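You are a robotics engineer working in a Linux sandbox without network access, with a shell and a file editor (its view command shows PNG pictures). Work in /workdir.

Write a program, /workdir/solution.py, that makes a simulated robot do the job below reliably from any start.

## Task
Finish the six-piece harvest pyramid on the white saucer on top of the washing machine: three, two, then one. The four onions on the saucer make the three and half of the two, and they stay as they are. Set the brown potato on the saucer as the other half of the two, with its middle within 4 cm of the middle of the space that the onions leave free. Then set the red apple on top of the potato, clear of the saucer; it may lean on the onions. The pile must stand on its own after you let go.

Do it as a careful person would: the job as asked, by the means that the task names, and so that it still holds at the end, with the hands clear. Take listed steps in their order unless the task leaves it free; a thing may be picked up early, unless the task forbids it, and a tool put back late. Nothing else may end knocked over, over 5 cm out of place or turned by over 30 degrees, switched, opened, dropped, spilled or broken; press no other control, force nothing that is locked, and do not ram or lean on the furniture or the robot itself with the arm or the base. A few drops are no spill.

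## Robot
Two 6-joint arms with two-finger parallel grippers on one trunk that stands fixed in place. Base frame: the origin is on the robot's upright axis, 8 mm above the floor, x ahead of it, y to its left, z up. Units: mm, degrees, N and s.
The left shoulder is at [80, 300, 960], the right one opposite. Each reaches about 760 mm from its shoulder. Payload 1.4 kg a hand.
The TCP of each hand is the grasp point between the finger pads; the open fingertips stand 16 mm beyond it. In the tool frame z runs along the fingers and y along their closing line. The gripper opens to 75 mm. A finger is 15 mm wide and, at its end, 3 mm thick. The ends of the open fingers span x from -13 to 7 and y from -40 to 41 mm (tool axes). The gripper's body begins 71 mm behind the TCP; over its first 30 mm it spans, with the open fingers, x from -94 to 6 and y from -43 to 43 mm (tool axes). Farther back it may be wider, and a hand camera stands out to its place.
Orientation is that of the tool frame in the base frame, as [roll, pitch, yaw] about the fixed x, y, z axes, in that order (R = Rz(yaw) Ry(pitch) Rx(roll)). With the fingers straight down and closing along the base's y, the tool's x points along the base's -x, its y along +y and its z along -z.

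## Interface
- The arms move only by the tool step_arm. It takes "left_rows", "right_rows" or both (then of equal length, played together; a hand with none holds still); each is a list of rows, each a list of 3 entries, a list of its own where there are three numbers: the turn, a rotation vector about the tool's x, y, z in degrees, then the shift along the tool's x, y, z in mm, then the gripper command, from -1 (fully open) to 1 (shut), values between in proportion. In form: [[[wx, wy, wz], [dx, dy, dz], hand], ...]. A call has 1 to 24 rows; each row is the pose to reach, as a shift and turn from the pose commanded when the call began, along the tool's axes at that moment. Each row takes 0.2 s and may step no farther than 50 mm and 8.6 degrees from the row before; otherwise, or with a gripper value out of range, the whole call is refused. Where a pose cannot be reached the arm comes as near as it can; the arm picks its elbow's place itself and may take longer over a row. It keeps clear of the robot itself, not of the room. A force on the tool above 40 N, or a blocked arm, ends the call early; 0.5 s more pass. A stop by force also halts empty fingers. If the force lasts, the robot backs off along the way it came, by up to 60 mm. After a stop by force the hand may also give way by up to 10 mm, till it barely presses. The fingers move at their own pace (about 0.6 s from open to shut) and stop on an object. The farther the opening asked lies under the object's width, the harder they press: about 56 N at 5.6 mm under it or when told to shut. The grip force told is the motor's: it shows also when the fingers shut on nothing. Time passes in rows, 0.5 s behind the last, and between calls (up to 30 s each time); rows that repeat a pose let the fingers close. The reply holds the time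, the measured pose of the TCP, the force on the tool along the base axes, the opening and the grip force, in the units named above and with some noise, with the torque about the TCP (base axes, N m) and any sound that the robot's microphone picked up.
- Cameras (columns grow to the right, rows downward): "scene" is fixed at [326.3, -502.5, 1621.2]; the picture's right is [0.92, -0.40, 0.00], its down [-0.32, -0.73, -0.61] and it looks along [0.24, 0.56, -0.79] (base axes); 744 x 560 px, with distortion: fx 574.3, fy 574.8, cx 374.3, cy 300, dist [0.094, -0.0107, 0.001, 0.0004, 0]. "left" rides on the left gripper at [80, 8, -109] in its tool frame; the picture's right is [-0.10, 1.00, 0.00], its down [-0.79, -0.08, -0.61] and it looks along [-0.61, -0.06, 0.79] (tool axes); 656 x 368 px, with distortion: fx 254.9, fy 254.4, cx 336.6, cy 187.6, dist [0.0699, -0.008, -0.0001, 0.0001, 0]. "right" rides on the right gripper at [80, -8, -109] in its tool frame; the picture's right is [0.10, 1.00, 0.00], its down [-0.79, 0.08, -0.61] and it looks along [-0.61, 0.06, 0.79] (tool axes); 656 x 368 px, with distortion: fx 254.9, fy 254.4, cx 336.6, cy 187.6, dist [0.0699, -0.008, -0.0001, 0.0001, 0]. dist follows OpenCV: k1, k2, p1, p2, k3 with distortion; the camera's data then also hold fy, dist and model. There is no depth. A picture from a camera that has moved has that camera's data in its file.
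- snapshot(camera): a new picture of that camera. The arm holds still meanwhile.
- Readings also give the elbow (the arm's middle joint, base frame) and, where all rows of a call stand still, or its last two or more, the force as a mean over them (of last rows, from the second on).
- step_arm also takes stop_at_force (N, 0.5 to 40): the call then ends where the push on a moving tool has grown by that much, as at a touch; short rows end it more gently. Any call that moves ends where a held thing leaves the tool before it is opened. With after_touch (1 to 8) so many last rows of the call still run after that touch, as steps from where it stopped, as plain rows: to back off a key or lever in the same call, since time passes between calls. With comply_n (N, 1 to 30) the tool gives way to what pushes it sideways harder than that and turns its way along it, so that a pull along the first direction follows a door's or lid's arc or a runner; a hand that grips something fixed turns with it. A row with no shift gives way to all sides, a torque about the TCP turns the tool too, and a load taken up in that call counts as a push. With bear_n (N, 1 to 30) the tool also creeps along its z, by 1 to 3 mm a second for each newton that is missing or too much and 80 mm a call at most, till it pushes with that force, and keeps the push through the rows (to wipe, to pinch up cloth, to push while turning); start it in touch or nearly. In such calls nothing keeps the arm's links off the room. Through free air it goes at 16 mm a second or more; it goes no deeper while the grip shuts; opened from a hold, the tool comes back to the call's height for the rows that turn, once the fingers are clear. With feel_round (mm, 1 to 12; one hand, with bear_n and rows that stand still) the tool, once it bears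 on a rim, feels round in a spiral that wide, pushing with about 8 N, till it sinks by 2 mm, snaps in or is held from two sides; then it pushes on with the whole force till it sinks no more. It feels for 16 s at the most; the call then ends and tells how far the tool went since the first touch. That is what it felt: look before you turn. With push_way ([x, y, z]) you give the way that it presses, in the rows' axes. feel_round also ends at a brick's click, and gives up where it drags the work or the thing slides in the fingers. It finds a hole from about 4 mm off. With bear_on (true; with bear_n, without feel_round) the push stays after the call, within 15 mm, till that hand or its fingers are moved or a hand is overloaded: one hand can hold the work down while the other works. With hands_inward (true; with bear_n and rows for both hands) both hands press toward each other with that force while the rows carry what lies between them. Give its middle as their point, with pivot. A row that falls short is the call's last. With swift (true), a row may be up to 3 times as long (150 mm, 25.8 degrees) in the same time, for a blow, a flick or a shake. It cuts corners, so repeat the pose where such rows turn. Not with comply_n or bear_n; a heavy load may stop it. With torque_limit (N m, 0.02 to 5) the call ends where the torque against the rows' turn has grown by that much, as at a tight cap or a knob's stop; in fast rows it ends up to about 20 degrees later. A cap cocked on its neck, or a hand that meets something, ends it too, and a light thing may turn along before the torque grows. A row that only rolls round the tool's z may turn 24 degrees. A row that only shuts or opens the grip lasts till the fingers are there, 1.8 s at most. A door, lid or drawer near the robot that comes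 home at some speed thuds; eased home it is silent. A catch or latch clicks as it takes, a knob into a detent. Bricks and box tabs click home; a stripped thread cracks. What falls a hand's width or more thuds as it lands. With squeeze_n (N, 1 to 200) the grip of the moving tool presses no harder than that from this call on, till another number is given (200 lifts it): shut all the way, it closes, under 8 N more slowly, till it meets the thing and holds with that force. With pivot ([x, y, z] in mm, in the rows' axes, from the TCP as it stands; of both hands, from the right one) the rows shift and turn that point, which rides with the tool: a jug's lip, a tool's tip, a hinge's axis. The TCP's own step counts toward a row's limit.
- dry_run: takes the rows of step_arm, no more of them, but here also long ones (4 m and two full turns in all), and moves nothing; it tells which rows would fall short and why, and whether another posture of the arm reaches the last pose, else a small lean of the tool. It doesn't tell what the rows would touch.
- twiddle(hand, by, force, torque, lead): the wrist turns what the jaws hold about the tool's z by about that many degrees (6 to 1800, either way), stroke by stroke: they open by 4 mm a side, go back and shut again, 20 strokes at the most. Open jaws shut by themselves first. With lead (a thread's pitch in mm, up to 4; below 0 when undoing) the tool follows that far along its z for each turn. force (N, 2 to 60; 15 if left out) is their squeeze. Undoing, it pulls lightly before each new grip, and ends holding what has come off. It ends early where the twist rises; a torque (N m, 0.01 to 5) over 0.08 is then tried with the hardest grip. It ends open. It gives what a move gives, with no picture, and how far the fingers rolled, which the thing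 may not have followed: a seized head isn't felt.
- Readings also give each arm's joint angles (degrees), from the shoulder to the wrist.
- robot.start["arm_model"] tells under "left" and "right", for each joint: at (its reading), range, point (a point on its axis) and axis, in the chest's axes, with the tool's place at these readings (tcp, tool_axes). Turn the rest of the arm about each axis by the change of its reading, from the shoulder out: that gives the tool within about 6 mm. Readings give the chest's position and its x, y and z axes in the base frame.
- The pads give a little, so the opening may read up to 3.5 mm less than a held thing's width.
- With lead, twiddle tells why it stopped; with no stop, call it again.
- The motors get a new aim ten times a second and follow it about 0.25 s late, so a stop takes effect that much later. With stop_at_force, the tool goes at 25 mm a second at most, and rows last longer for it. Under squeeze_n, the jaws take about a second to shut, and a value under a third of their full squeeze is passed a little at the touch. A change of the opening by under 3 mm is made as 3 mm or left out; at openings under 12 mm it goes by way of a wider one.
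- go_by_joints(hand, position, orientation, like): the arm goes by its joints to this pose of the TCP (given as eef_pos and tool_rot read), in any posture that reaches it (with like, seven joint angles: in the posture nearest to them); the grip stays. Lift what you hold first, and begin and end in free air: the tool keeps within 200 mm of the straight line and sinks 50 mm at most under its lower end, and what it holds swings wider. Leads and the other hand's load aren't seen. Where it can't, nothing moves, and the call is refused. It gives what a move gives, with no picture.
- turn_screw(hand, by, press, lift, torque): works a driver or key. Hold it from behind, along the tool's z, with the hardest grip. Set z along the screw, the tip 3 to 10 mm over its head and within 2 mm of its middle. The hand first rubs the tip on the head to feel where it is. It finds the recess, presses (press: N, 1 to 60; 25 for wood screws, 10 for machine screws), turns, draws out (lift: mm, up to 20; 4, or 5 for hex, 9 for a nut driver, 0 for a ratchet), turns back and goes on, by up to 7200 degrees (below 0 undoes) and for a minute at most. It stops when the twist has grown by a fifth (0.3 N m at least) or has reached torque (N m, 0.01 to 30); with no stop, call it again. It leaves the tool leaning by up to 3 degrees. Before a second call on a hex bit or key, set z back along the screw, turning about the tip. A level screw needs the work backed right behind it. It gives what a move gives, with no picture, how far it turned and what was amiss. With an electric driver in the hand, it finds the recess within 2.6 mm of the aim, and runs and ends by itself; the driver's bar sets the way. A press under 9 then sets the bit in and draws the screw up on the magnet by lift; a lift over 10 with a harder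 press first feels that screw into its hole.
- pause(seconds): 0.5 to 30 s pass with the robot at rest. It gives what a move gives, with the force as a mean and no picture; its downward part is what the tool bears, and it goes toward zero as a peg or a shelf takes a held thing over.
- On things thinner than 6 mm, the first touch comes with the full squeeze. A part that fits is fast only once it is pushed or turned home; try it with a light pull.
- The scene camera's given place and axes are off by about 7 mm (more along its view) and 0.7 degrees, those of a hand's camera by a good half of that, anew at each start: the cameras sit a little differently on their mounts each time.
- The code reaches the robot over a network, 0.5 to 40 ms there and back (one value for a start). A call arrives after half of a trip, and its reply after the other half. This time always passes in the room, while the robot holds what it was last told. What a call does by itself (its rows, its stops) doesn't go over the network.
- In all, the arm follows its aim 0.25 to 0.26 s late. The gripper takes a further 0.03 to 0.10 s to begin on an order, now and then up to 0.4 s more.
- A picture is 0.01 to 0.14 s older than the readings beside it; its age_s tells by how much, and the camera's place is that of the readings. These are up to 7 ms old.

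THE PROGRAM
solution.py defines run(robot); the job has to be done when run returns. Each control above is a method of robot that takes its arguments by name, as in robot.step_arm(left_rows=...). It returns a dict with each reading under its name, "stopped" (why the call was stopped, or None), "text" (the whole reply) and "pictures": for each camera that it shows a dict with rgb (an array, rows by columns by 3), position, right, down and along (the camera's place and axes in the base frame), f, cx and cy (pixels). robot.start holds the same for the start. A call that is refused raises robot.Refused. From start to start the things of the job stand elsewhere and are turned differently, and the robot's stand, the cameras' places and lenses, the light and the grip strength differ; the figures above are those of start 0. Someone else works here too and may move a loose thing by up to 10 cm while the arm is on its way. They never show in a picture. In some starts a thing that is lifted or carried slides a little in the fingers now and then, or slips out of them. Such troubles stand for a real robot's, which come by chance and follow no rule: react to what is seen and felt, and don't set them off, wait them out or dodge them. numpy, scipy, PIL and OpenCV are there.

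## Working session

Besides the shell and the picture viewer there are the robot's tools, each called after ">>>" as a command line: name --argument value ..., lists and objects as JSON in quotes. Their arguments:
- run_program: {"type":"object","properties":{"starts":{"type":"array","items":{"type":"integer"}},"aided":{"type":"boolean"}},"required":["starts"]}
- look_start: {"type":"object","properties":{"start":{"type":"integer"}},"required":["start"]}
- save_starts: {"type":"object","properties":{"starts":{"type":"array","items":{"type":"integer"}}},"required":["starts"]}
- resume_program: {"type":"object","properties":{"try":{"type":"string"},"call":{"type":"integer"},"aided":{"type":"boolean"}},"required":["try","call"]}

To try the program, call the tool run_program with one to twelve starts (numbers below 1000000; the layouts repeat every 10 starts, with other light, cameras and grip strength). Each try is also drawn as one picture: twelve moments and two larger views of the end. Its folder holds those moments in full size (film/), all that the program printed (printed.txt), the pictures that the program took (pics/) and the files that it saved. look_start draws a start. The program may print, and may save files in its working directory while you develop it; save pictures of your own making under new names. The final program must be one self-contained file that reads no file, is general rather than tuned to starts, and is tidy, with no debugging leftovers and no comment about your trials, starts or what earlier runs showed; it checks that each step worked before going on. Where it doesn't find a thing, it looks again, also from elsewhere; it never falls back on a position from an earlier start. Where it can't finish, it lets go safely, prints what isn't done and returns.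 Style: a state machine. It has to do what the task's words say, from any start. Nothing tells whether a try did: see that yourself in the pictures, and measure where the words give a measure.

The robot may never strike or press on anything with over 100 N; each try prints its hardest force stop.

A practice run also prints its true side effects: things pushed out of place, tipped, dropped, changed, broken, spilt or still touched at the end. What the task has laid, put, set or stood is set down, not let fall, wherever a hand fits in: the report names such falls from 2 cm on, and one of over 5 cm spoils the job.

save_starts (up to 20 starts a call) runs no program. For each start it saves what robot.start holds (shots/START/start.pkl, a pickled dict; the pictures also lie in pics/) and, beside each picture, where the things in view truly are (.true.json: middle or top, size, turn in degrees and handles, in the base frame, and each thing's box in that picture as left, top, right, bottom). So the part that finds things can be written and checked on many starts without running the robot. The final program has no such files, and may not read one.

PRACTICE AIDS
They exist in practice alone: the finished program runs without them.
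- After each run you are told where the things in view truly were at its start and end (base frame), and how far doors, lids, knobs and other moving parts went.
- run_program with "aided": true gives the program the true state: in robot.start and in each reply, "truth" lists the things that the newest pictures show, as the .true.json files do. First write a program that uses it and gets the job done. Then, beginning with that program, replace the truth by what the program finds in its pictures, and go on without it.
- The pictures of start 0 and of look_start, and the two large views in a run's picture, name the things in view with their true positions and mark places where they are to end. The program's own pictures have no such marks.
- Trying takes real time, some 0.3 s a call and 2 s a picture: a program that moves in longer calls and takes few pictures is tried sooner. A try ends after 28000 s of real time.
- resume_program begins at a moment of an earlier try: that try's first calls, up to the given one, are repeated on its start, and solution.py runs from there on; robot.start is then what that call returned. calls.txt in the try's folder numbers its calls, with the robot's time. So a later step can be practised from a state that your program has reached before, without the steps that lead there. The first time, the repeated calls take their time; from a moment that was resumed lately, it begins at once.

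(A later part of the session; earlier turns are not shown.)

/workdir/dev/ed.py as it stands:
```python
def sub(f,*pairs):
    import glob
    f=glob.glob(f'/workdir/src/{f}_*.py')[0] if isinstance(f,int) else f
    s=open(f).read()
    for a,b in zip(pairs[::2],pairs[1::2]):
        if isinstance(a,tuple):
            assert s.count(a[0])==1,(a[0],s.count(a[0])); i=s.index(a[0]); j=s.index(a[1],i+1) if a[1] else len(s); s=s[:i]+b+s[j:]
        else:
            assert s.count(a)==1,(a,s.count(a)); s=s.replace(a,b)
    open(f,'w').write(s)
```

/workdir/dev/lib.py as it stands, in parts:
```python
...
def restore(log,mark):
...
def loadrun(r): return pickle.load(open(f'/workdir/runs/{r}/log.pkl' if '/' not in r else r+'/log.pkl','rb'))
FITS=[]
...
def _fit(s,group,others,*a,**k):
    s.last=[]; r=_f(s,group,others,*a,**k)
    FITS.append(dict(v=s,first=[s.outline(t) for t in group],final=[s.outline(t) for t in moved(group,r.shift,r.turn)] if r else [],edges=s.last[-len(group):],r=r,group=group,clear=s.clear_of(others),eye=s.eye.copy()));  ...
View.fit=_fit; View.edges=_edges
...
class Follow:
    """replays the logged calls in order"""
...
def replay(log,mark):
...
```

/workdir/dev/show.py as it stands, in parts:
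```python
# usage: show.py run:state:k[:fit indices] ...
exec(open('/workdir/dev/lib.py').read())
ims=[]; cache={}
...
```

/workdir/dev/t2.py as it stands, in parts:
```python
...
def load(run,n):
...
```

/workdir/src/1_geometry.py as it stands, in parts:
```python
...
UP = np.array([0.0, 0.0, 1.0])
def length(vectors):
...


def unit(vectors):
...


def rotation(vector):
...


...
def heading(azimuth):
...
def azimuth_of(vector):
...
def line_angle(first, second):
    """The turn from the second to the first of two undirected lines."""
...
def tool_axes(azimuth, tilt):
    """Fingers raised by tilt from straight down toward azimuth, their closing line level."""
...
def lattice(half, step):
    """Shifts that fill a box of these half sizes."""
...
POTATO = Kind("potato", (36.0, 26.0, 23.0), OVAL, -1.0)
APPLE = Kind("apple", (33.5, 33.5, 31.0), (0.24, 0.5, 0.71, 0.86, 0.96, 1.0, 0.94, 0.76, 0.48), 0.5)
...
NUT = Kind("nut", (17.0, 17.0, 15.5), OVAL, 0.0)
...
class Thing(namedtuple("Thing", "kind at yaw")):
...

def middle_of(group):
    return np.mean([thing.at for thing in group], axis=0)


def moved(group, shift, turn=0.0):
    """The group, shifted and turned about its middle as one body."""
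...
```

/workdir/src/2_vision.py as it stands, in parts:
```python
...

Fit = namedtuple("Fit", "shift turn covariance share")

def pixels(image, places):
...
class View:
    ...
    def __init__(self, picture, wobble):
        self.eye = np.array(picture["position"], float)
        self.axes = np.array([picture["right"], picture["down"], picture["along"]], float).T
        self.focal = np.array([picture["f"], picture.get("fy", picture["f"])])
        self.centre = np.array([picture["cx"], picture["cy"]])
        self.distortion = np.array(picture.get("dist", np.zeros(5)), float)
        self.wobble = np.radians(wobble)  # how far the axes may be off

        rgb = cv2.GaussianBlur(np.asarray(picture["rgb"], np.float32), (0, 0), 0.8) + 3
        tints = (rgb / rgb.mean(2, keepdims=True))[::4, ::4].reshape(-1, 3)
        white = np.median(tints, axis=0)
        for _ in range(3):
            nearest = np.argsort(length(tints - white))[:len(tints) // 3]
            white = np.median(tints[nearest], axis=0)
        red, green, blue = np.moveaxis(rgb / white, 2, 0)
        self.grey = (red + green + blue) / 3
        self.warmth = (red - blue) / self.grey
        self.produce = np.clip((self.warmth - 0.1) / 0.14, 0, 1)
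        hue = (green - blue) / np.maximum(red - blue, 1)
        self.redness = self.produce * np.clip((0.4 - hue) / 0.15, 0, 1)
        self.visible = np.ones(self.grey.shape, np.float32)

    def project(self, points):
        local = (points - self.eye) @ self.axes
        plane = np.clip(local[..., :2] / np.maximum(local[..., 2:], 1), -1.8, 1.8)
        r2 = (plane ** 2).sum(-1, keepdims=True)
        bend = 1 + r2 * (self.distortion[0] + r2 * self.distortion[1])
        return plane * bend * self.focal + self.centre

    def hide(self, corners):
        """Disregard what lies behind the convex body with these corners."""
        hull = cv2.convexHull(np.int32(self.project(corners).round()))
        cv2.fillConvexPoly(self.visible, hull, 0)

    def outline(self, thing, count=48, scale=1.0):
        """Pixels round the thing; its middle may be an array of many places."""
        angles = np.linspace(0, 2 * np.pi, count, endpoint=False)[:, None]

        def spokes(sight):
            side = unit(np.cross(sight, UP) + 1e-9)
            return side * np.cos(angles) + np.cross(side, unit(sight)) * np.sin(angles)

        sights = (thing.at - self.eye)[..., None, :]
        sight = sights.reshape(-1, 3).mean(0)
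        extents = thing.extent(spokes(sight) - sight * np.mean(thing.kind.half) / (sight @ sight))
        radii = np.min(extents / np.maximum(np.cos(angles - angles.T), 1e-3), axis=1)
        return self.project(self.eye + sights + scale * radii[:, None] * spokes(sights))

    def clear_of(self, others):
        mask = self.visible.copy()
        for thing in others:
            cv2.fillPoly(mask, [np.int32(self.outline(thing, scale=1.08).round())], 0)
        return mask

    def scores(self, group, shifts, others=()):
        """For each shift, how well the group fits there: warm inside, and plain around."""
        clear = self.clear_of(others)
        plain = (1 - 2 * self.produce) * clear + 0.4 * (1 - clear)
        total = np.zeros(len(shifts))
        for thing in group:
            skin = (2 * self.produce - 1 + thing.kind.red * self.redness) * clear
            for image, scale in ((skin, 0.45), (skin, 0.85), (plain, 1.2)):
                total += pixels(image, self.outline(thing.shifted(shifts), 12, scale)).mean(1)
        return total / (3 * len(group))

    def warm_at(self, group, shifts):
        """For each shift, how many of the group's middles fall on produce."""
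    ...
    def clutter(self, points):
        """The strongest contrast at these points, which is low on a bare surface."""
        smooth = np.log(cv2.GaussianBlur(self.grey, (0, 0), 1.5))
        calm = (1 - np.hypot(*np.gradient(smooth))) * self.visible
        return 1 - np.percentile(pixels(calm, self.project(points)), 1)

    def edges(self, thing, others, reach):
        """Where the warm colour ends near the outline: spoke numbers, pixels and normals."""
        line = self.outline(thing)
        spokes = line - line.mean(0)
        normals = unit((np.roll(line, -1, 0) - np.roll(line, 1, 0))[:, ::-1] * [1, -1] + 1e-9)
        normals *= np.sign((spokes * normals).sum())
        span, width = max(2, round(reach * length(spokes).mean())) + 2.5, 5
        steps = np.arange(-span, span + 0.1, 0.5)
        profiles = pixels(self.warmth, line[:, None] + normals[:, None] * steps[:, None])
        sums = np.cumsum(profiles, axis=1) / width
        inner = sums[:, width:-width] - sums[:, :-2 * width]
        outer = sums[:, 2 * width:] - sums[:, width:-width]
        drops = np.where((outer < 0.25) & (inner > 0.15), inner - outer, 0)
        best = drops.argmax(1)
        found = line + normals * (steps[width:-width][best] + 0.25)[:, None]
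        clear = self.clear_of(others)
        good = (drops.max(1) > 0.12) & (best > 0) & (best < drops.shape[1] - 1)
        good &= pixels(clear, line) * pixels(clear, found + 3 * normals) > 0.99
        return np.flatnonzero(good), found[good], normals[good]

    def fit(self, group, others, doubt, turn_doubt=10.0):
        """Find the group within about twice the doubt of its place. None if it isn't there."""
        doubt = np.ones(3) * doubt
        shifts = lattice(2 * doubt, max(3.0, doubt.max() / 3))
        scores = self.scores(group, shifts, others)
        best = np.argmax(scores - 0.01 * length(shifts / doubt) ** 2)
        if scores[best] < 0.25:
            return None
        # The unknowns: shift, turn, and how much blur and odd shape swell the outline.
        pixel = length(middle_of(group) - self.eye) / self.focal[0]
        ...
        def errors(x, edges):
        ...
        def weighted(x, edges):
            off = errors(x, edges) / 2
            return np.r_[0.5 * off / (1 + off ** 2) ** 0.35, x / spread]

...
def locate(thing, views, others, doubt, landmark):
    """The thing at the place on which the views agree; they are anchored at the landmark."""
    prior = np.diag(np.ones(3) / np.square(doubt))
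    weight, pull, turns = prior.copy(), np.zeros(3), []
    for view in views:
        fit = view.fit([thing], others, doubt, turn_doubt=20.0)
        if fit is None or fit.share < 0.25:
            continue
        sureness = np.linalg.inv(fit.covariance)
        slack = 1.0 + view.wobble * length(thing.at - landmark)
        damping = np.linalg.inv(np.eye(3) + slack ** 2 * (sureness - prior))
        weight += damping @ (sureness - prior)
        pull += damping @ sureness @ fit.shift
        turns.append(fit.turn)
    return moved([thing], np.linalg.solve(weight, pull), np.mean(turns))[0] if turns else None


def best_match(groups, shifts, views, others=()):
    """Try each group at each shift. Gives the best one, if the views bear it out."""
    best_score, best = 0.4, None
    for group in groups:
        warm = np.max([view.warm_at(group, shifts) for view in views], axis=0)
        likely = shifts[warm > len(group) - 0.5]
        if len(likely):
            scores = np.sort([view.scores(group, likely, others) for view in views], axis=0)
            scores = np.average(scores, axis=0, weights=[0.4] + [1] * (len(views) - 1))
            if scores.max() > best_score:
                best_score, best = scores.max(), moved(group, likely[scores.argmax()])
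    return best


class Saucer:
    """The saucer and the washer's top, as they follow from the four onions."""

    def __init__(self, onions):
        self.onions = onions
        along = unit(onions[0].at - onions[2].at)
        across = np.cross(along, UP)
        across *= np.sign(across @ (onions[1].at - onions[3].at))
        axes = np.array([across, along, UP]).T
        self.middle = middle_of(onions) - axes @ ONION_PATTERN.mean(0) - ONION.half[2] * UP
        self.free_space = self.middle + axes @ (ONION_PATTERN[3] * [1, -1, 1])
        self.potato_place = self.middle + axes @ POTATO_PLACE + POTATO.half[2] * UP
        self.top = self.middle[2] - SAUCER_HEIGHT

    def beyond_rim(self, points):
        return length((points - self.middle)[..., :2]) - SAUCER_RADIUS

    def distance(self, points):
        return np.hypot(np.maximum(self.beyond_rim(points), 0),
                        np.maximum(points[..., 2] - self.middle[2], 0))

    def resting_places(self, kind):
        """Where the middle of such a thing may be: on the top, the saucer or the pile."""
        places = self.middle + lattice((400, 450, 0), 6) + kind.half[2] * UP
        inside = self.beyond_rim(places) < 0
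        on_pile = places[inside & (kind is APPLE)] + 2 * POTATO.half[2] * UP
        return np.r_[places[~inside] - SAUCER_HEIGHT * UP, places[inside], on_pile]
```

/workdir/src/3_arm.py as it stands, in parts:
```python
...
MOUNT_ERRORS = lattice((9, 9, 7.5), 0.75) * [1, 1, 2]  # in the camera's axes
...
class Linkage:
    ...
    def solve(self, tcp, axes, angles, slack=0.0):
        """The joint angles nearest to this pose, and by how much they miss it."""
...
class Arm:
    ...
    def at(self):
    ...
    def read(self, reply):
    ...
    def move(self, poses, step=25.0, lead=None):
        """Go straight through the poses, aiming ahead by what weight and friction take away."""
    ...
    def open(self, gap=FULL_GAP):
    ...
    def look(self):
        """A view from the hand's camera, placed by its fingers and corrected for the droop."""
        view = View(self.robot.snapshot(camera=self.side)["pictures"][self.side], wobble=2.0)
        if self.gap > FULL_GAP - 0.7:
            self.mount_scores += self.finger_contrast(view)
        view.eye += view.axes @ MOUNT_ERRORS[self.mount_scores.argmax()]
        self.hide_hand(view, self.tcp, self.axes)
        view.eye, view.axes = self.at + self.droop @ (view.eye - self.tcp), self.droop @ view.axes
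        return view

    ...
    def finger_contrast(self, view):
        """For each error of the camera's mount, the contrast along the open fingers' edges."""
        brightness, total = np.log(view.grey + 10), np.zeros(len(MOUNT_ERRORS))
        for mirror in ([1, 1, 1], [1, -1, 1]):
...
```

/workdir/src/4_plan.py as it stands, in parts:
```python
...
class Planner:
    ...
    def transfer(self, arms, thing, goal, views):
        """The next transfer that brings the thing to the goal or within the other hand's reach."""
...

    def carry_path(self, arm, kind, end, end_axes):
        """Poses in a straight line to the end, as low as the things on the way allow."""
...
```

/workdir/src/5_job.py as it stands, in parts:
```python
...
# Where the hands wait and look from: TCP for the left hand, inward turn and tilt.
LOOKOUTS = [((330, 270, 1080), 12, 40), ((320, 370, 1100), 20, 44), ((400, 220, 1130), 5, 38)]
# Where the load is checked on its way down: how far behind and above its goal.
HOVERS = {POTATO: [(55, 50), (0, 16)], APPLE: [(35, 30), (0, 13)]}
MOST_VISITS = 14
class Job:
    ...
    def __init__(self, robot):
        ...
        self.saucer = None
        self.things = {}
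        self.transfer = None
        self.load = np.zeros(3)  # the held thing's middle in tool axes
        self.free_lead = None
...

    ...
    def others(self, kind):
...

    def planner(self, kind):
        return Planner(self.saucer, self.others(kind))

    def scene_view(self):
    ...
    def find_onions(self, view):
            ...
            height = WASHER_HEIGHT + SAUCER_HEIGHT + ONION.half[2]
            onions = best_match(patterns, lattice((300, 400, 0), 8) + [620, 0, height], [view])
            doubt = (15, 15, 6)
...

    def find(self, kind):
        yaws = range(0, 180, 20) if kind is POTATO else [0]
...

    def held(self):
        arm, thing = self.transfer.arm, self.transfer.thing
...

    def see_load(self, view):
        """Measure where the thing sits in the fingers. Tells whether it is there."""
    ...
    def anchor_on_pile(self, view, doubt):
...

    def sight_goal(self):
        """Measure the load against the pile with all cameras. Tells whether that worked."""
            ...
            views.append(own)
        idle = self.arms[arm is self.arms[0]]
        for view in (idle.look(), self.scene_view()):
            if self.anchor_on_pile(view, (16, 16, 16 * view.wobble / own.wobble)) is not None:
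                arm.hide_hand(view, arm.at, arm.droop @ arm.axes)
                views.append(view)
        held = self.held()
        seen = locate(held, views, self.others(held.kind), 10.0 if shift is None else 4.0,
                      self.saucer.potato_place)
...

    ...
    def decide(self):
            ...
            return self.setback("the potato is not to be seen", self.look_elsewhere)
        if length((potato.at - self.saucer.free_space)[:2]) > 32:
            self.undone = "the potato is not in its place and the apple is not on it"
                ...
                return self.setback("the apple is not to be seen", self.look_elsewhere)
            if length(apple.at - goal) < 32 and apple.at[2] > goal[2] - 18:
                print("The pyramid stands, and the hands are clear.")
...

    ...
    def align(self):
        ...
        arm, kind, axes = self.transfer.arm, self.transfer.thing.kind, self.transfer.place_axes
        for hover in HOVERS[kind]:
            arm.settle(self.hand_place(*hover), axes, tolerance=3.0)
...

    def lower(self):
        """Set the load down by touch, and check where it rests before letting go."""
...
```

View /workdir/pics/a.png

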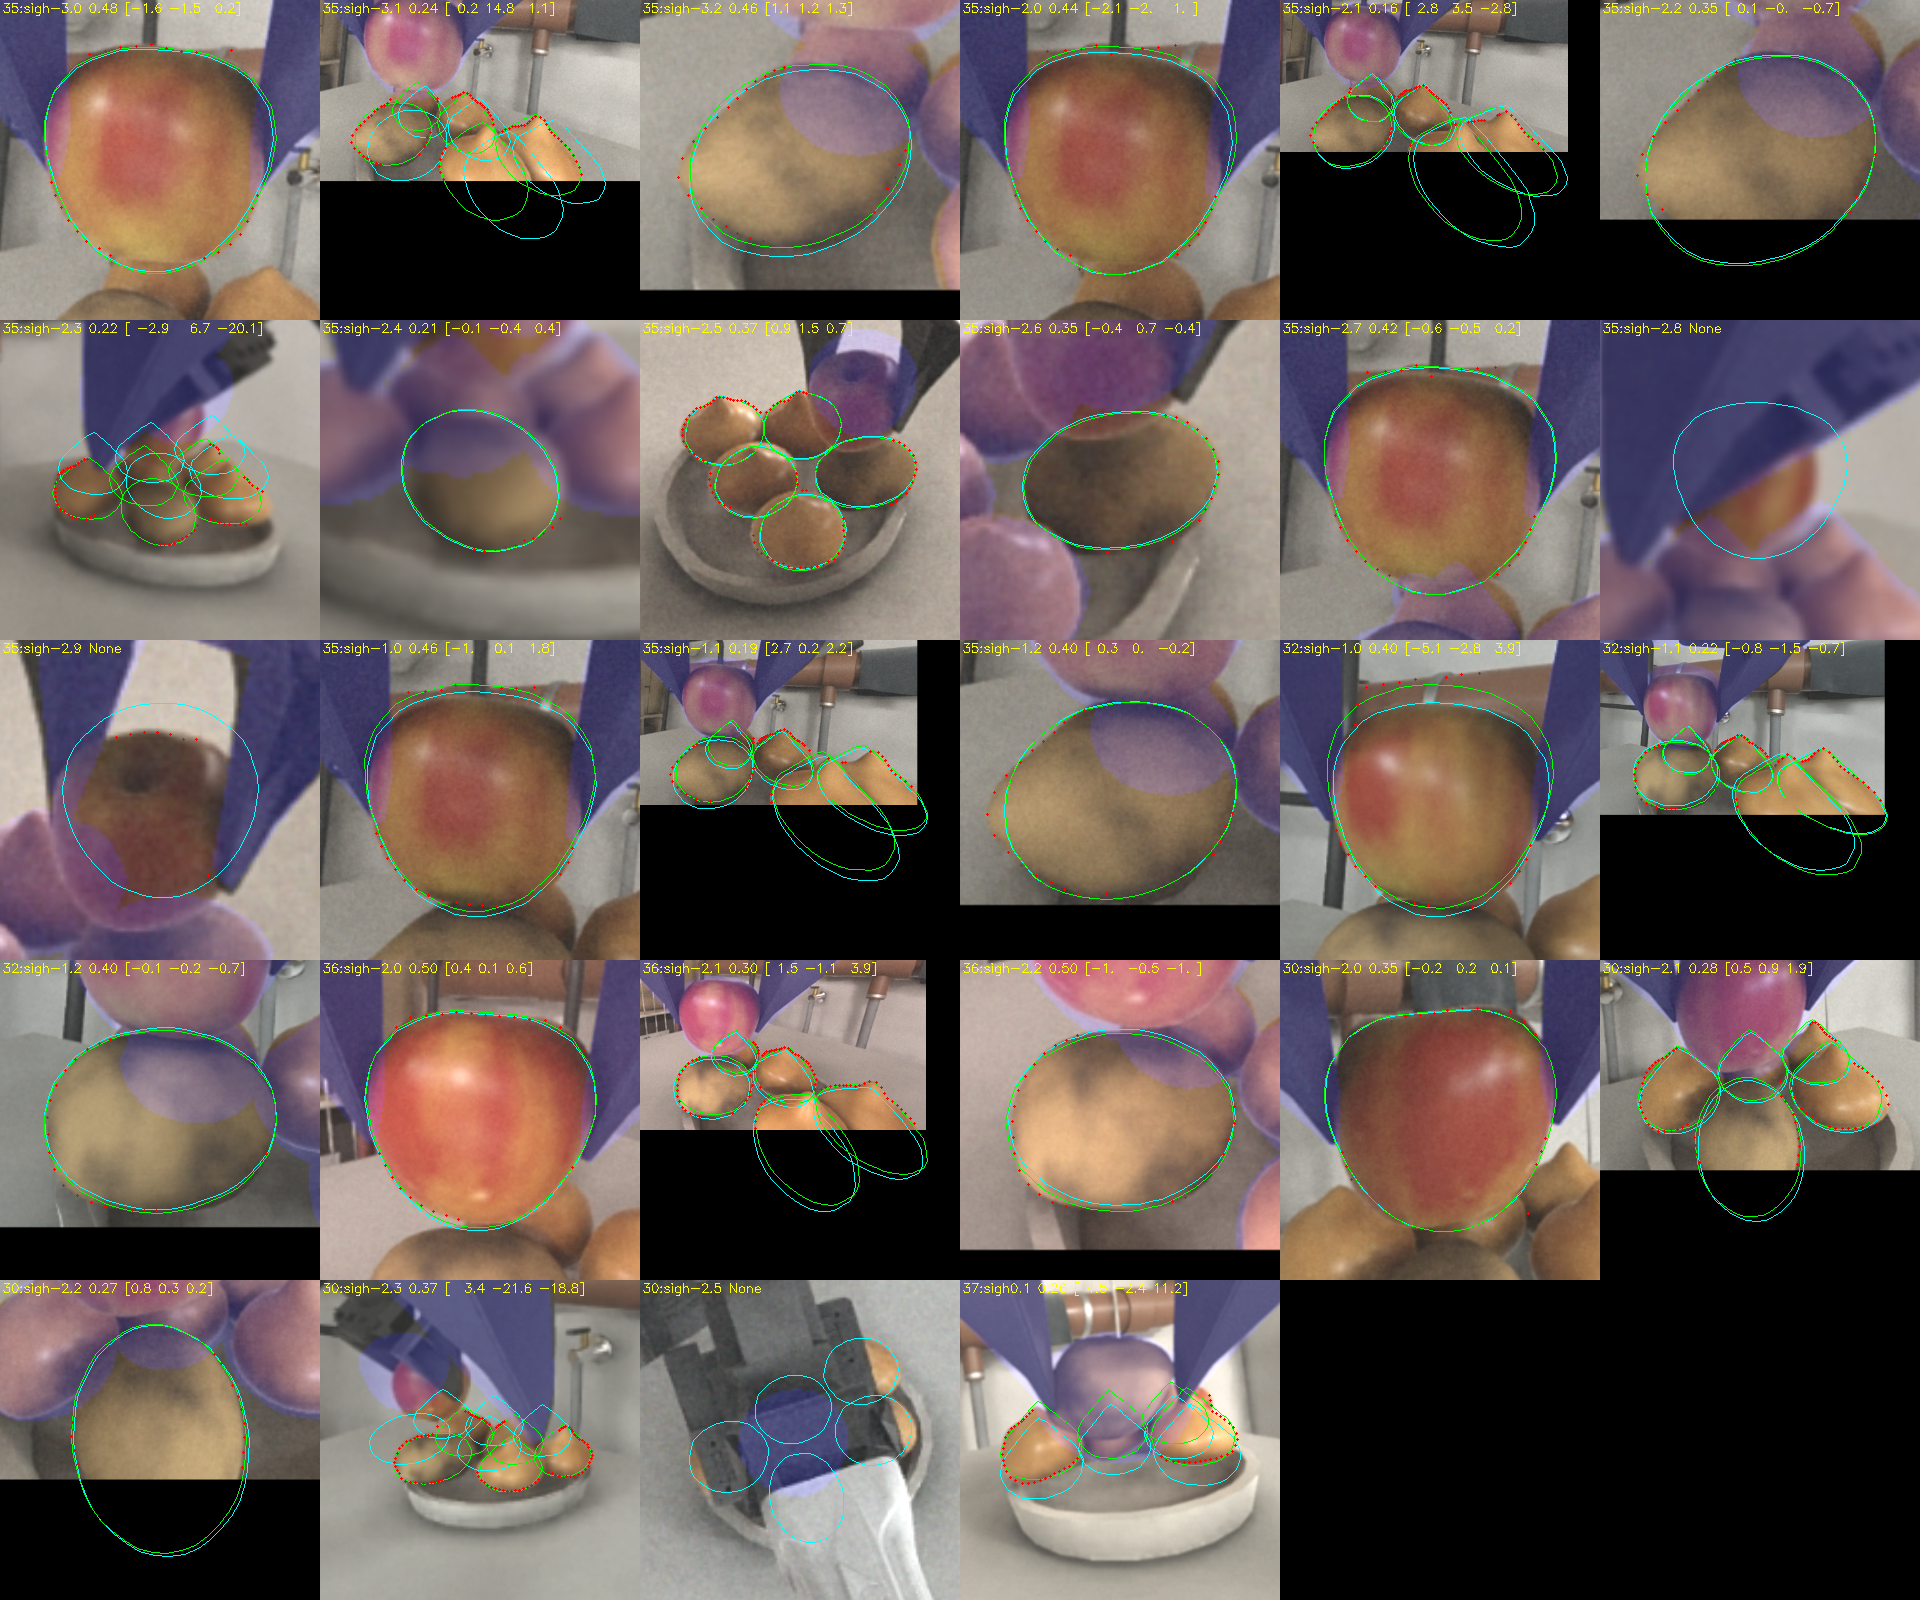

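```bash
cd /workdir && cat > dev/t5.py <<'E'
exec(open('dev/lib.py').read())
for r in sorted(glob.glob('runs/011*')):
    log,marks=loadrun(r); W={}
    for n,k,rep in log:
        if n=='snapshot':
            c=k['camera']; raw=rep['pictures'][c]['rgb']; rgb=cv2.GaussianBlur(np.asarray(raw,np.float32),(0,0),.8)+3
            tints=(rgb/rgb.mean(2,keepdims=True))[::4,::4].reshape(-1,3); white=np.median(tints,axis=0)
            for _ in range(3): white=np.median(tints[np.argsort(length(tints-white))[:len(tints)//3]],axis=0)
            W.setdefault(c,[]).append([100*(white[0]-white[2]),np.percentile(rgb.min(2),.3),np.median(rgb)])
    print(r[-2:],*[f'{c[0]} w {np.percentile(np.array(w)[:,0],[0,50,100])} blk {np.percentile(np.array(w)[:,1],[0,100]).round()} m {np.median(np.array(w)[:,2]):.0f}' for c,w in W.items()])
E
python3 dev/t5.py
```

```text
30 l w [6.1 6.5 7.4] blk [30. 37.] m 92 r w [3.5 3.8 5.9] blk [33. 39.] m 106 s w [-0.2 -0.1 -0. ] blk [34. 35.] m 101
31 l w [10.2 11.9 12.1] blk [31. 38.] m 89 r w [ 9.2  9.3 11.6] blk [31. 39.] m 100 s w [8.7 8.8 9. ] blk [37. 38.] m 97
32 l w [-3.7 -3.4 -2.4] blk [34. 43.] m 93 r w [0.5 0.7 1.4] blk [32. 39.] m 97 s w [-9.7 -9.5 -9.5] blk [30. 31.] m 76
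34 l w [-1.4 -0.4  0.5] blk [31. 38.] m 93 r w [1.2 1.3 1.3] blk [34. 42.] m 97 s w [4.3 4.3 4.4] blk [36. 36.] m 93
35 l w [ 8.8  9.3 10.4] blk [30. 38.] m 86 r w [6.  6.3 7.1] blk [32. 40.] m 101 s w [10.  10.1 10.3] blk [35. 36.] m 101
36 l w [11.6 11.8 12.9] blk [30. 35.] m 81 r w [12.  12.4 13.9] blk [36. 42.] m 103 s w [-1.6 -1.5 -1. ] blk [37. 38.] m 102
37 l w [ 8.7 10.  10.9] blk [33. 44.] m 99 r w [ 9.4  9.6 11.4] blk [35. 44.] m 104 s w [5.8 6.2 6.4] blk [32. 32.] m 88
38 l w [0.7 2.  2.5] blk [28. 36.] m 82 r w [-1.3 -0.9 -0.8] blk [31. 41.] m 91 s w [6.1 6.1 6.2] blk [35. 36.] m 90
39 l w [8.6 8.9 9.4] blk [28. 38.] m 90 r w [10.2 11.8 12.1] blk [30. 41.] m 88 s w [0.3 0.3 0.3] blk [36. 36.] m 110
```

```bash
cd /workdir && python3 - <<'E'
exec(open('/workdir/dev/ed.py').read())
sub(2,('        rgb = cv2.GaussianBlur(','        tints ='),'''        rgb = cv2.GaussianBlur(np.asarray(picture["rgb"], np.float32), (0, 0), 0.8)
        rgb = np.maximum(rgb - np.float32(0.6 * np.percentile(rgb[::4, ::4], 0.3)), 5)
''',
('        self.grey = ','    def project'),'''        grey = (red + green + blue) / 3
        self.brightness = np.log(grey + 10)
        self.warmth = (red - blue) / grey
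        self.blush = (red - 2 * green + blue) / grey
        self.produce = np.clip((self.warmth - 0.12) / 0.17, 0, 1)
        self.redness = np.clip((self.blush - 0.25 * self.warmth) / 0.2, 0, 1) * self.produce
        self.open_range = np.full(grey.shape, np.inf, np.float32)  # how far each pixel can see

''',
('        hull = cv2','    def outline'),'''        hull = cv2.convexHull(np.int32(self.project(corners).round()))
        cv2.fillConvexPoly(self.open_range, hull, length(corners - self.eye).max())

''',
('    def clear_of(','        for thing in others'),'''    def clear_of(self, others, distance=1e3):
        """The pixels that show what is at this distance, and none of the others."""
        mask = np.float32(self.open_range > distance)
''',
'        clear = self.clear_of(others)\n        plain','        clear = self.clear_of(others, length(middle_of(group) + shifts.mean(0) - self.eye))\n        plain',
'np.log(cv2.GaussianBlur(self.grey, (0, 0), 1.5))','cv2.GaussianBlur(self.brightness, (0, 0), 1.5)',
') * self.visible',') * self.clear_of([])',
('    def edges(','    def fit('),'''    def edges(self, thing, others, reach):
        """Where the thing ends near its outline: spoke numbers, pixels and normals."""
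        line = self.outline(thing)
        spokes = line - line.mean(0)
        normals = unit((np.roll(line, -1, 0) - np.roll(line, 1, 0))[:, ::-1] * [1, -1] + 1e-9)
        normals *= np.sign((spokes * normals).sum())
        span, width = max(2, round(reach * length(spokes).mean())), 5
        steps = np.arange(-2 * span - width, 2 * span + width + 1) / 2
        offsets = steps[width:-width] + 0.25
        places = line[:, None] + normals[:, None] * steps[:, None]

        def drops(image):
            sums = np.cumsum(pixels(image, places), axis=1) / width
            return 2 * sums[:, width:-width] - sums[:, :-2 * width] - sums[:, 2 * width:]

        cooling = drops(self.warmth)
        strength = length(np.dstack([np.maximum(cooling, -P['neg'] * cooling), P['blush'] * drops(self.blush),
                                     P['lum'] * drops(self.brightness)]))
        peaks = (strength > np.roll(strength, 1, 1)) & (strength > np.roll(strength, -1, 1))
        peaks[:, [0, -1]] = False
        merit = (peaks & (strength > P['min'])) * strength / (strength + P['sat'])
        merit *= np.exp(-P['near'] * (offsets / span) ** 2)
        found = line + normals * offsets[merit.argmax(1), None]
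        distance = length(thing.at - self.eye)
        clear = self.clear_of([t for t in others if length(t.at - self.eye) < distance + P['behind']], distance)
        good = (merit.max(1) > 0) & (pixels(clear, line) * pixels(clear, found + 3 * normals) > 0.99)
        return np.flatnonzero(good), found[good], normals[good]

''','Fit = named',"P = dict(neg=0.3, blush=0.7, lum=0.4, min=0.08, sat=0.15, near=0.7, behind=20, rob=2.0, pw=0.35, w=0.5)\nFit = named",
'''errors(x, edges) / 2
            return np.r_[0.5 * off / (1 + off ** 2) ** 0.35''','''errors(x, edges) / P['rob']
            return np.r_[P['w'] * off / (1 + off ** 2) ** P['pw']''')
sub(3,'''        brightness, total = np.log(view.grey + 10), np.zeros(len(MOUNT_ERRORS))''','''        brightness, total = view.brightness, np.zeros(len(MOUNT_ERRORS))''')
sub('/workdir/dev/lib.py','clear=s.clear_of(others)','clear=s.clear_of(others,length(middle_of(group)-s.eye))')
E
cat > dev/mk.py <<'E'
# collects holder views with truth
exec(open('/workdir/dev/lib.py').read())
D=[]
for r in sorted(glob.glob('runs/01[0-9]*'))+sorted(glob.glob('runs/02*')):
    try: log,marks=loadrun(r)
    except Exception: continue
    cnt=Counter()
    for m in marks:
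        if m[0] not in('grasp','sight_goal'): continue
        j=restore(log,m); a=j.transfer.arm; k=j.transfer.thing.kind
        if not j.truth: continue
        if m[0]=='grasp': n=0; cnt[k]+=1
        else: n+=1
        if n>3 or cnt[k]>3: continue
        i=m[1]
        while log[i][0]!='snapshot': i+=1
        D.append((r[5:].replace('_start','/'),k.name,n,[log[0]]+log[m[1]-1:i+1],(m[0],2,m[2])))
pickle.dump(D,open('/tmp/sights.pkl','wb')); print(len(D))
E
cat > dev/ev.py <<'E'
exec(open('/workdir/dev/lib.py').read())
D=pickle.load(open('/tmp/sights.pkl','rb')); C=[]
for r,k,n,log,m in D:
    j=restore(log,m); j.robot=j.transfer.arm.robot=Follow(log,2,j); C.append((r,k,n,j,j.transfer.arm.look()))
def ev(show=False,tiles=None):
    out={}; load=None
    for r,k,n,j,v in C:
        a=j.transfer.arm; eye=v.eye.copy(); FITS.clear()
        if n==0:
            j.load=(j.transfer.thing.at-a.at)@a.axes; l0=j.load; ok=j.see_load(v); load=j.load
            if show: print('\n'+r,k[0],a.side[0],'%.0f'%np.degrees(np.arccos(-a.axes[2,2])),ok and '%.2f'%FITS[0]['r'].share,load-l0,end=' ')
        else:
            j.load=load; j.see_load(v); s=j.anchor_on_pile(v,(14,14,8)); c=lambda n:np.array(j.truth[n]['centre'])
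            h=j.held(); e=None
            if s is not None: e=h.at+s-(j.things[POTATO].at+c('apple')-c('potato') if k=='apple' else j.saucer.middle+c('potato')-c('pot saucer')-14*UP); e=e@rotation(azimuth_of(a.axes[:,2])*UP)
            out.setdefault((k,n),[]).append(e)
            if show: print('|',e,'%.1f'%length(j.load-load),end=' ')
        if tiles is not None: tiles[r,k,n]=list(FITS)
        v.eye=eye
    if show: print()
    o=''
    for key,E in sorted(out.items()):
        G=np.array([e for e in E if e is not None]); o+=f"{key[0][0]}{key[1]} {len(G)}/{len(E)} m{G.mean(0)} s{G.std(0)} " if key[0]=='apple' or key[1]==1 else ''
    return o
if __name__=='__main__': print(ev(True))
E
python3 dev/mk.py; time python3 dev/ev.py
```

```text
81Traceback (most recent call last):
  File "/workdir/dev/ev.py", line 4, in <module>
    j=restore(log,m); j.robot=j.transfer.arm.robot=Follow(log,2,j); C.append((r,k,n,j,j.transfer.arm.look()))
                                                                                      ~~~~~~~~~~~~~~~~~~~^^
  File "<string>", line 503, in look
  File "<string>", line 51, in snapshot
IndexError: list index out of range

real	0m1.376s
user	0m1.145s
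sys	0m0.179s
```

```bash
cd /workdir && sed -i "s/^        D.append((r/        if log[i][1]['camera']==a.side: D.append((r/" dev/mk.py && python3 dev/mk.py; time python3 dev/ev.py
```

```text
78

010/20 p l 40 0.92 [ 0.1 -0.7 -0.2] | [ 6.3  0.7 -3.4] 0.6 | [2.5 0.3 1.5] 2.7 | [ 5.7 -0.4 -3.6] 0.4 
010/23 p l 40 0.92 [-5.9  0.7 -0.2] | [ 5.8 -0.6  9.9] 0.9 | [7.2 0.2 2.2] 1.8 | [5.4 0.7 1.4] 1.5 
010/23 p l 40 0.96 [-5.5  1.3 -1. ] | [ 6.6 -0.1  9.8] 1.0 | [8.  1.9 2.3] 1.6 | [5.7 1.8 1.7] 1.6 
010/23 a r 40 1.00 [-2.9 -1.9  1.4] | [ 5.7 -0.1 -1.6] 0.6 | [ 4.6 -1.3 -3.7] 0.6 | [ 3.2 -1.  -3.3] 0.4 
011/30 p l 52 0.92 [-0.4  2.1 -1. ] | [ 6.2  2.6 -4. ] 0.3 | [ 8.2  2.1 -4.2] 0.5 | [14.8  5.7 -5. ] 0.8 
011/30 a r 60 0.98 [-2.4  1.1 -0.9] 
011/30 a l 52 0.98 [-0.1  1.4  1.1] | [ 3.1  1.1 -5.4] 1.3 | [ 3.  -0.3 -5.9] 1.1 | [ 0.6 -0.4 -4.7] 1.3 
011/31 p l 51 1.00 [-2.   0.4  1.4] | [ 1.2  0.  -0.3] 0.8 | [ 0.5 -0.1 -1.6] 0.9 | None 1.2 
011/31 a r 46 0.94 [-4.5 -2.2  0.8] 
011/31 a l 60 0.98 [-2.  -1.3  1.7] | [ 1.9 -1.  -3. ] 3.6 | [ 1.1 -2.  -2.5] 3.8 | [ 0.2 -1.4 -2.7] 4.2 
011/32 a r 55 0.94 [ 0.2 -1.8  0.1] | [ 2.7 -1.  -4.1] 1.4 | [ 2.1  0.5 -4.6] 0.4 | [ 3.3  0.9 -3.5] 0.7 
011/34 p l 46 0.94 [-0.  -0.9 -0.2] | [ 8.4 -5.8 -1.1] 0.5 | [ 7.4 -4.7 -1.5] 0.5 | None 0.3 
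011/34 p l 46 0.92 [-1.1  0.3 -1.6] | [ 9.4 -5.7 -1.1] 0.8 | [ 8.4 -5.4  0.5] 0.7 | [ 7.3 -6.4 -0.2] 1.2 
011/35 p l 46 1.00 [-1.1 -0.  -1.9] | [ 6.7 -2.4  0. ] 0.4 | [ 4.6 -3.  -1.9] 0.2 | [ 2.8 -2.2 -0.7] 1.2 
011/35 a r 55 0.94 [-0.  -1.8  0.5] | [-9.1 -2.8 -2. ] 0.7 | [-7.4 -3.4 -1.3] 1.1 | [-9.5 -1.5 -0.3] 1.5 
011/36 p l 41 1.00 [-3.  -1.9 -1.4] | [10.9 -1.  -0.5] 0.9 | [ 8.5  0.1 -1.6] 0.6 | [ 7.6  1.7 -0. ] 2.8 
011/36 a r 40 1.00 [-1.8  0.1 -0.4] | [ 9.4  0.1 -1.5] 1.8 | [ 8.2  0.5 -4.2] 1.0 | [ 7.1  0.2 -2.8] 1.2 
011/37 p l 55 0.77 [-4.1  1.3  3.8] | [-11.2   3.9  -2.9] 1.4 | [-12.6   2.6  -3.7] 1.2 | [-5.6  1.1 -2.9] 4.8 
011/37 a r 41 1.00 [-3.4  0.9  1.3] | [ 0.5 -0.  -3.1] 1.4 | [-0.  -0.2 -3.5] 1.4 | [-0.3 -0.4 -2.8] 1.6 
011/38 p l 55 1.00 [-4.1 -0.9  1.5] 
011/38 p l 54 1.00 [-3.8 -1.4  0.3] 
011/38 p l 55 1.00 [-4.3 -0.4  0.8] | [ 5.5 -2.6  4.5] 2.0 | [13.6 -1.7  2.5] 1.3 | [15.9  0.9  0.1] 1.4 
011/39 p l 40 0.90 [ 1.8  1.8 -4.5] 
011/39 p l 40 0.90 [ 1.7  1.  -3.9] 
a1 7/7 m[ 2.  -0.5 -3. ] s[5.3 1.1 1.3] a2 7/7 m[ 1.7 -0.9 -3.7] s[4.5 1.3 1.4] a3 7/7 m[ 0.6 -0.5 -2.9] s[4.8 0.8 1.2] p1 11/11 m[ 5.1 -1.   1. ] s[5.7 2.9 4.7] 
real	0m17.284s
user	0m16.800s
sys	0m0.475s
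```

```bash
cd /workdir && python3 - <<'E'
exec(open('/workdir/dev/ed.py').read())
sub(2,('        hull = cv2','    def outline'),'''        cover = np.full_like(self.open_range, np.inf)
        hull = cv2.convexHull(np.int32(self.project(corners).round()))
        cv2.fillConvexPoly(cover, hull, length(corners - self.eye).mean() + 30)
        self.open_range = np.minimum(self.open_range, cover)

''',
('        slack = 1.0 +','        weight +='),'''        sight = thing.at - view.eye
        slack = (np.eye(3) * (0.5 + view.wobble * length(thing.at - landmark)) ** 2
                 + np.outer(sight, sight) * RANGE_DOUBT ** 2)
        damping = np.linalg.inv(np.eye(3) + (sureness - prior) @ slack)
''',
'Fit = named','RANGE_DOUBT = 0.035  # the share by which a distance, judged from one picture, may be off\nFit = named',
('    best_score, best = 0.4','class Saucer'),'''    best_score, best = 0.36, None
    witnesses = sum(pixels(view.clear_of([]), view.project(shifts)) for view in views)
    for group in groups:
        likely = np.max([view.warm_at(group, shifts) for view in views], axis=0) > len(group) - 0.5
        if likely.any():
            scores = sum(view.scores(group, shifts[likely], others) for view in views)
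            scores /= witnesses[likely] + 0.5
            if scores.max() > best_score:
                best_score, best = scores.max(), moved(group, shifts[likely][scores.argmax()])
    P['score'] = best_score
    return best


''')
sub(3,'wobble=2.0','wobble=1.5')
sub(5,'LOOKOUTS = [((330, 270, 1080), 12, 40), ((320, 370, 1100), 20, 44), ((400, 220, 1130), 5, 38)]','LOOKOUTS = [((340, 270, 1100), 20, 43), ((300, 330, 1050), 0, 30), ((420, 240, 1130), 5, 46)]',
'HOVERS = {POTATO: [(55, 50), (0, 16)], APPLE: [(35, 30), (0, 13)]}','HOVERS = {POTATO: [(45, 60), (12, 22)], APPLE: [(30, 28), (0, 13)]}',
('        idle = self.arms','                arm.hide_hand'),'''        for view in (self.idle_arm().look(), self.scene_view()):
            if self.anchor_on_pile(view, 3 + 750 * view.wobble) is not None:
''',
'10.0 if shift is None else 4.0','8.0',
'    def planner(','''    def idle_arm(self):
        return self.arms[self.transfer.arm is self.arms[0]]

    def planner(''',
'        for hover in HOVERS','''        watcher = self.idle_arm()
        watcher.move([self.planner(kind).side_view(watcher, self.transfer)])
        for hover in HOVERS''',
'        self.things = {}\n        for kind in (APPLE, POTATO, NUT):\n            thing = self.find(kind)','        known, self.things = self.things, {}\n        for kind in (APPLE, POTATO, NUT):\n            thing = self.find(kind, known.get(kind))',
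('    def find(self, kind):','    def held'),'''    def find(self, kind, known):
        """Search everywhere, unless the thing is known to lie half hidden under the apple."""
        apple, others = self.things.get(APPLE), self.others(kind)
        if known and apple and stands_on(apple, known):
            match = [known]
        else:
            yaws = range(0, 180, 20) if kind is POTATO else [0]
            match = best_match([[Thing(kind, np.zeros(3), yaw)] for yaw in yaws],
                               self.saucer.resting_places(kind), self.views, others)
        return match and locate(match[0], self.views, others, (9, 9, 3), self.saucer.middle)

''',
'if length(apple.at - goal) < 32 and apple.at[2] > goal[2] - 18:','if stands_on(apple, potato):')
sub(1,'def middle_of(','''def stands_on(upper, lower):
    offset = upper.at - lower.at
    return length(offset[:2]) < 30 and offset[2] > 38


def middle_of(''')
sub(4,'    def carry_path(','''    def side_view(self, arm, transfer):
        """A pose from which this hand sees the other one's goal as squarely from the side as it can."""
        for swing, back in ((90, 190), (90, 240), (80, 240), (70, 260), (60, 300), (45, 380)):
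            azimuth = azimuth_of(transfer.place_axes[:, 2]) - arm.outward * swing
            place = np.r_[transfer.goal[:2], self.saucer.top + 110 + back / 2] - back * heading(azimuth)
            axes = tool_axes(azimuth, 47)
            angles, miss = arm.linkage.solve(place - arm.drift, axes, arm.angles)
            if miss < 1 and angles[2] > 45:
                break
        return place, axes

    def carry_path(''')
E
cat > dev/ev2.py <<'E'
exec(open('/workdir/dev/lib.py').read())
_b=best_match; SC=[]
def best_match(g,shifts,views,others=()):
    r=_b(g,shifts,views,others); s=P['score']
    if r and len(r)==1: _b(g,shifts[length(shifts-r[0].at)>60],views,others); SC.append('%.2f/%.2f'%(s,P['score']))
    else: SC.append('%.2f'%s)
    return r
for r in sorted(sum([glob.glob('runs/'+a+'*') for a in sys.argv[1:]],[])):
    log,marks=loadrun(r); M=[m for m in marks if m[0]=='survey']; last=None
    for m in M:
        t=pickle.loads(m[2])['truth']; c=lambda n:np.array(t[n]['centre'])-t['pot saucer']['centre']-14*UP; now=np.r_[c('apple'),c('potato')]
        if last is not None and length(now-last)<40: continue
        last=now; SC.clear(); j,res=replay(log,m); o=''
        for k,n in ((APPLE,'apple'),(POTATO,'potato'),(NUT,'walnut')):
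            o+=' '+n[0]+(str((j.things[k].at-j.saucer.middle-c(n)).round().astype(int)) if k in j.things and n in t else '?' if k in j.things else '-')
        if POTATO in j.things: o+=' y%.0f'%line_angle(j.things[POTATO].yaw,t['potato']['yaw'])
        print(r[-2:],len(j.views),'z%.0f,%.0f'%(now[2],now[5]),o,*SC)
E
time python3 dev/ev2.py 011; python3 dev/t3.py | tail -4
```

```text
30 3 z3,-5  a[-5  3 -2] p[4 0 1] w[-1 -5  1] y5 0.43 0.87/0.50 0.66/0.36 0.46/0.36
30 3 z3,23  a[-5  2 -2] p[-1  0 -1] w[-1 -4  1] y7 0.87/0.50 0.63/0.36 0.44/0.36
30 3 z3,23  a[1 6 1] p[-1  0  0] w[-1 -6  1] y13 0.98/0.48 0.61/0.36 0.47/0.36
30 3 z77,23  a[ 0  1 -2] p[0 1 0] w[-1 -5  1] y16 0.63/0.36 0.44/0.36
31 3 z3,-5  a[1 4 0] p[ 6 -4  0] w? y12 0.38 0.84/0.57 0.67/0.36 0.51/0.38
31 3 z3,23  a[1 4 0] p[ 1 -3 -1] w[-7 -8  1] y12 0.84/0.50 0.59/0.36 0.54/0.37
31 3 z3,23  a[5 0 0] p[ 1 -2 -1] w[-7 -7  1] y11 0.85/0.48 0.58/0.36 0.55/0.39
31 3 z77,23  a[ 2 -4 -2] p[ 2 -2 -1] w[-6 -8  1] y15 0.65/0.50 0.50/0.38
32 3 z3,-5  a[-4  6 -1] p[-10  -3  -2] w- y64 0.41 0.78/0.43 0.55/0.36 0.36
32 3 z3,23  a[-4  6 -1] p[ 1 -3 -1] w- y7 0.79/0.47 0.63/0.36 0.36
34 3 z3,-5  a[ 0  7 -1] p[ 0 -7  0] w- y8 0.36 0.65/0.50 0.56/0.36 0.36
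35 3 z3,-5  a[ 0  3 -1] p[10  6  1] w[ 5  0 -2] y55 0.45 0.86/0.53 0.65/0.36 0.45/0.36
35 3 z3,23  a[ 0  3 -1] p[3 2 1] w[ 6  0 -2] y-13 0.90/0.43 0.57/0.36 0.44/0.36
35 3 z3,23  a[6 3 1] p[3 3 1] w[ 4  0 -1] y3 0.80/0.46 0.62/0.36 0.48/0.36
36 3 z3,-5  a[7 5 0] p[-1 -6 -3] w[-283  232    0] y6 0.44 1.17/0.47 0.59/0.47 0.43/0.39
36 3 z3,23  a[7 4 0] p[-5 -5 -2] w[-283  233    0] y87 1.17/0.46 0.59/0.48 0.42/0.40
36 3 z77,23  a[ 7 -2 -2] p[ 1 -1 -3] w[-283  232    0] y-0 0.64/0.47 0.45/0.40
37 3 z3,-5  a[-3  2 -2] p[-2 -3 -2] w[-3 -7 -1] y-1 0.46 0.69/0.45 0.72/0.50 0.50/0.41
37 3 z3,23  a[-6  4 -2] p[-164  311  -28] w[-7 -8 -1] y-1 0.66/0.48 0.53/0.50 0.57/0.50
37 3 z77,23  a[ 4 -2 -3] p[3 0 0] w[ -6 -10  -1] y-11 0.71/0.47 0.45/0.43
38 3 z3,-5  a[2 8 0] p[-1 -8 -1] w- y-8 0.38 0.75/0.48 0.52/0.36 0.36
39 3 z3,-5  a[ 1  5 -1] p[9 8 0] w[-5 -2  0] y-55 0.45 0.86/0.55 0.63/0.36 0.40/0.36
(array([  0.6, -21.3, 101.4,  58.6,  76.9, -14.5]), np.float64(0.007557048219343093))
(array([ -8.8, -22.2, 108.5,  64. ,  85.6,  -7.6]), np.float64(0.008371133605140019))
(array([10.8, -5.6, 84.5, 55.2, 94.2,  4.1]), np.float64(0.008165997530137612))
(array([  0.3,  15.6,  77.6,  77.4,  86.6, -19.5]), np.float64(0.010355122992299886))
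real	1m5.264s
user	1m3.207s
sys	0m0.950s
```

```bash
cd /workdir && python3 - <<'E'
exec(open('/workdir/dev/ed.py').read())
sub(2,('def best_match','class Saucer'),'''def best_match(groups, shifts, views, others, least):
    """Try each group at each shift. Gives the best one, if its scores add up to the least."""
    best = None
    for group in groups:
        warm = np.max([view.warm_at(group, shifts) for view in views], axis=0)
        likely = shifts[warm > len(group) - 0.5]
        if len(likely):
            scores = sum(view.scores(group, likely, others) for view in views)
            if scores.max() > least:
                least, best = scores.max(), moved(group, likely[scores.argmax()])
    P['score'] = least
    return best


def best_turned(thing, views, others):
    """The thing, turned as the views show it, each at a place of its own choice."""
    shifts = lattice((15, 15, 6), 3)
    return max((thing._replace(yaw=yaw) for yaw in range(0, 180, 15)),
               key=lambda trial: sum(view.scores([trial], shifts, others).max() for view in views))


''','''((skin, 0.45), (skin, 0.85), (plain, 1.2))''','''((skin, 0.45), (skin, 0.88), (plain, 1.17))''')
sub(5,"[620, 0, height], [view])","[620, 0, height], [view], [], 0.42)",
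'(APPLE, POTATO, NUT):','(POTATO, APPLE, NUT):',
('    def find(self, kind, known):','    def held'),'''    def find(self, kind, known):
        """Search everywhere, except for a potato that is still in its place, maybe half hidden."""
        others = self.others(kind)

        def pinpoint(thing):
            return locate(thing, self.views, others, (9, 9, 3), self.saucer.middle)

        thing = kind is POTATO and known and self.saucer.fills_space(known) and pinpoint(known)
        if thing:
            return thing
        yaws = range(0, 180, 45) if kind is POTATO else [0]
        match = best_match([[Thing(kind, np.zeros(3), yaw)] for yaw in yaws],
                           self.saucer.resting_places(kind), self.views, others, 1.0)
        if match and kind is POTATO:
            match = [best_turned(match[0], self.views, others)]
        return match and pinpoint(match[0])

''','if length((potato.at - self.saucer.free_space)[:2]) > 32:','if not self.saucer.fills_space(potato):')
sub(2,'    def beyond_rim','''    def fills_space(self, thing):
        return length((thing.at - self.free_space)[:2]) < 32

    def beyond_rim''')
sub('/workdir/dev/ev2.py','others=()):','others,least):','r=_b(g,shifts,views,others)','r=_b(g,shifts,views,others,least)','60],views,others)','60],views,others,0)')
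E
time python3 dev/ev2.py 011
```

```text
30 3 z3,-5  a[-5  3 -2] p[4 0 1] w[-1 -4  1] y6 0.61 2.05/0.78 2.76/0.62 1.50/0.58
30 3 z3,23  a[-5  2 -2] p[-1  0 -1] w[-1 -5  1] y11 2.09/0.81 2.80/0.64 1.44/0.60
30 3 z3,23  a[1 6 1] p[-1  0 -1] w[-1 -6  1] y9 3.35/0.54 1.51/0.61
30 3 z77,23  a[ 1  1 -2] p[-1  1  0] w[-1 -5  1] y12 1.91/0.78 1.44/0.57
31 3 z3,-5  a[1 4 0] p[ 6 -4  0] w? y7 0.55 2.20/1.52 2.70/0.69 1.67/0.57
31 3 z3,23  a[1 4 0] p[ 1 -3 -1] w[-7 -8  0] y13 1.94/1.53 2.67/0.69 1.76/0.57
31 3 z3,23  a[5 0 0] p[ 1 -2 -1] w[-7 -7  0] y12 2.84/0.67 1.81/0.62
31 3 z77,23  a[ 2 -4 -2] p[ 2 -2 -1] w[-6 -8  1] y17 2.20/0.85 1.63/0.56
32 3 z3,-5  a[-4  6 -1] p[-4 -5 -2] w- y-4 0.58 1.82/1.44 2.64/0.69 1.00
32 3 z3,23  a[-4  6 -1] p[ 1 -3  0] w- y5 2.09/1.46 2.64/0.76 1.00
34 3 z3,-5  a[ 0  7 -1] p[ 0 -7  0] w- y9 0.52 1.79/0.95 2.17/0.75 1.00
35 3 z3,-5  a[ 0  3 -1] p[6 5 1] w[ 6  0 -2] y-3 0.62 2.10/0.83 2.75/0.55 1.44/0.57
35 3 z3,23  a[ 0  3 -1] p[4 3 0] w[ 7  1 -2] y-7 1.90/0.91 2.89/0.54 1.41/0.59
35 3 z3,23  a[6 3 1] p[5 4 1] w[ 4  0 -1] y-4 2.68/0.53 1.52/0.55
36 3 z3,-5  a[8 5 0] p[-1 -6 -3] w- y6 0.62 1.88/0.71 1.82/0.64 1.00
36 3 z3,23  a[8 4 1] p[ 2 -2 -2] w- y-4 1.96/0.67 2.00/0.64 1.00
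36 3 z77,23  a[ 7 -1 -2] p[ 2 -1 -3] w- y-0 2.17/0.65 1.00
37 3 z3,-5  a[-5  4 -3] p[-2 -3 -2] w[-3 -7 -1] y2 0.65 2.36/0.76 2.02/0.60 1.65/0.58
37 3 z3,23  a[-7  5 -3] p[ 4  1 -1] w[-7 -8 -1] y8 1.52/0.80 2.07/0.64 1.86/0.61
37 3 z77,23  a[ 4 -2 -3] p[ 3 -1  0] w[ -6 -10  -1] y-13 2.12/0.93 1.45/0.62
38 3 z3,-5  a[2 8 0] p[-1 -7 -2] w- y12 0.54 1.68/0.70 2.46/0.69 1.00
39 3 z3,-5  a[ 1  5 -1] p[6 2 2] w- y-2 0.64 2.15/0.91 2.85/0.63 1.00
real	0m53.726s
user	0m52.672s
sys	0m0.979s
```

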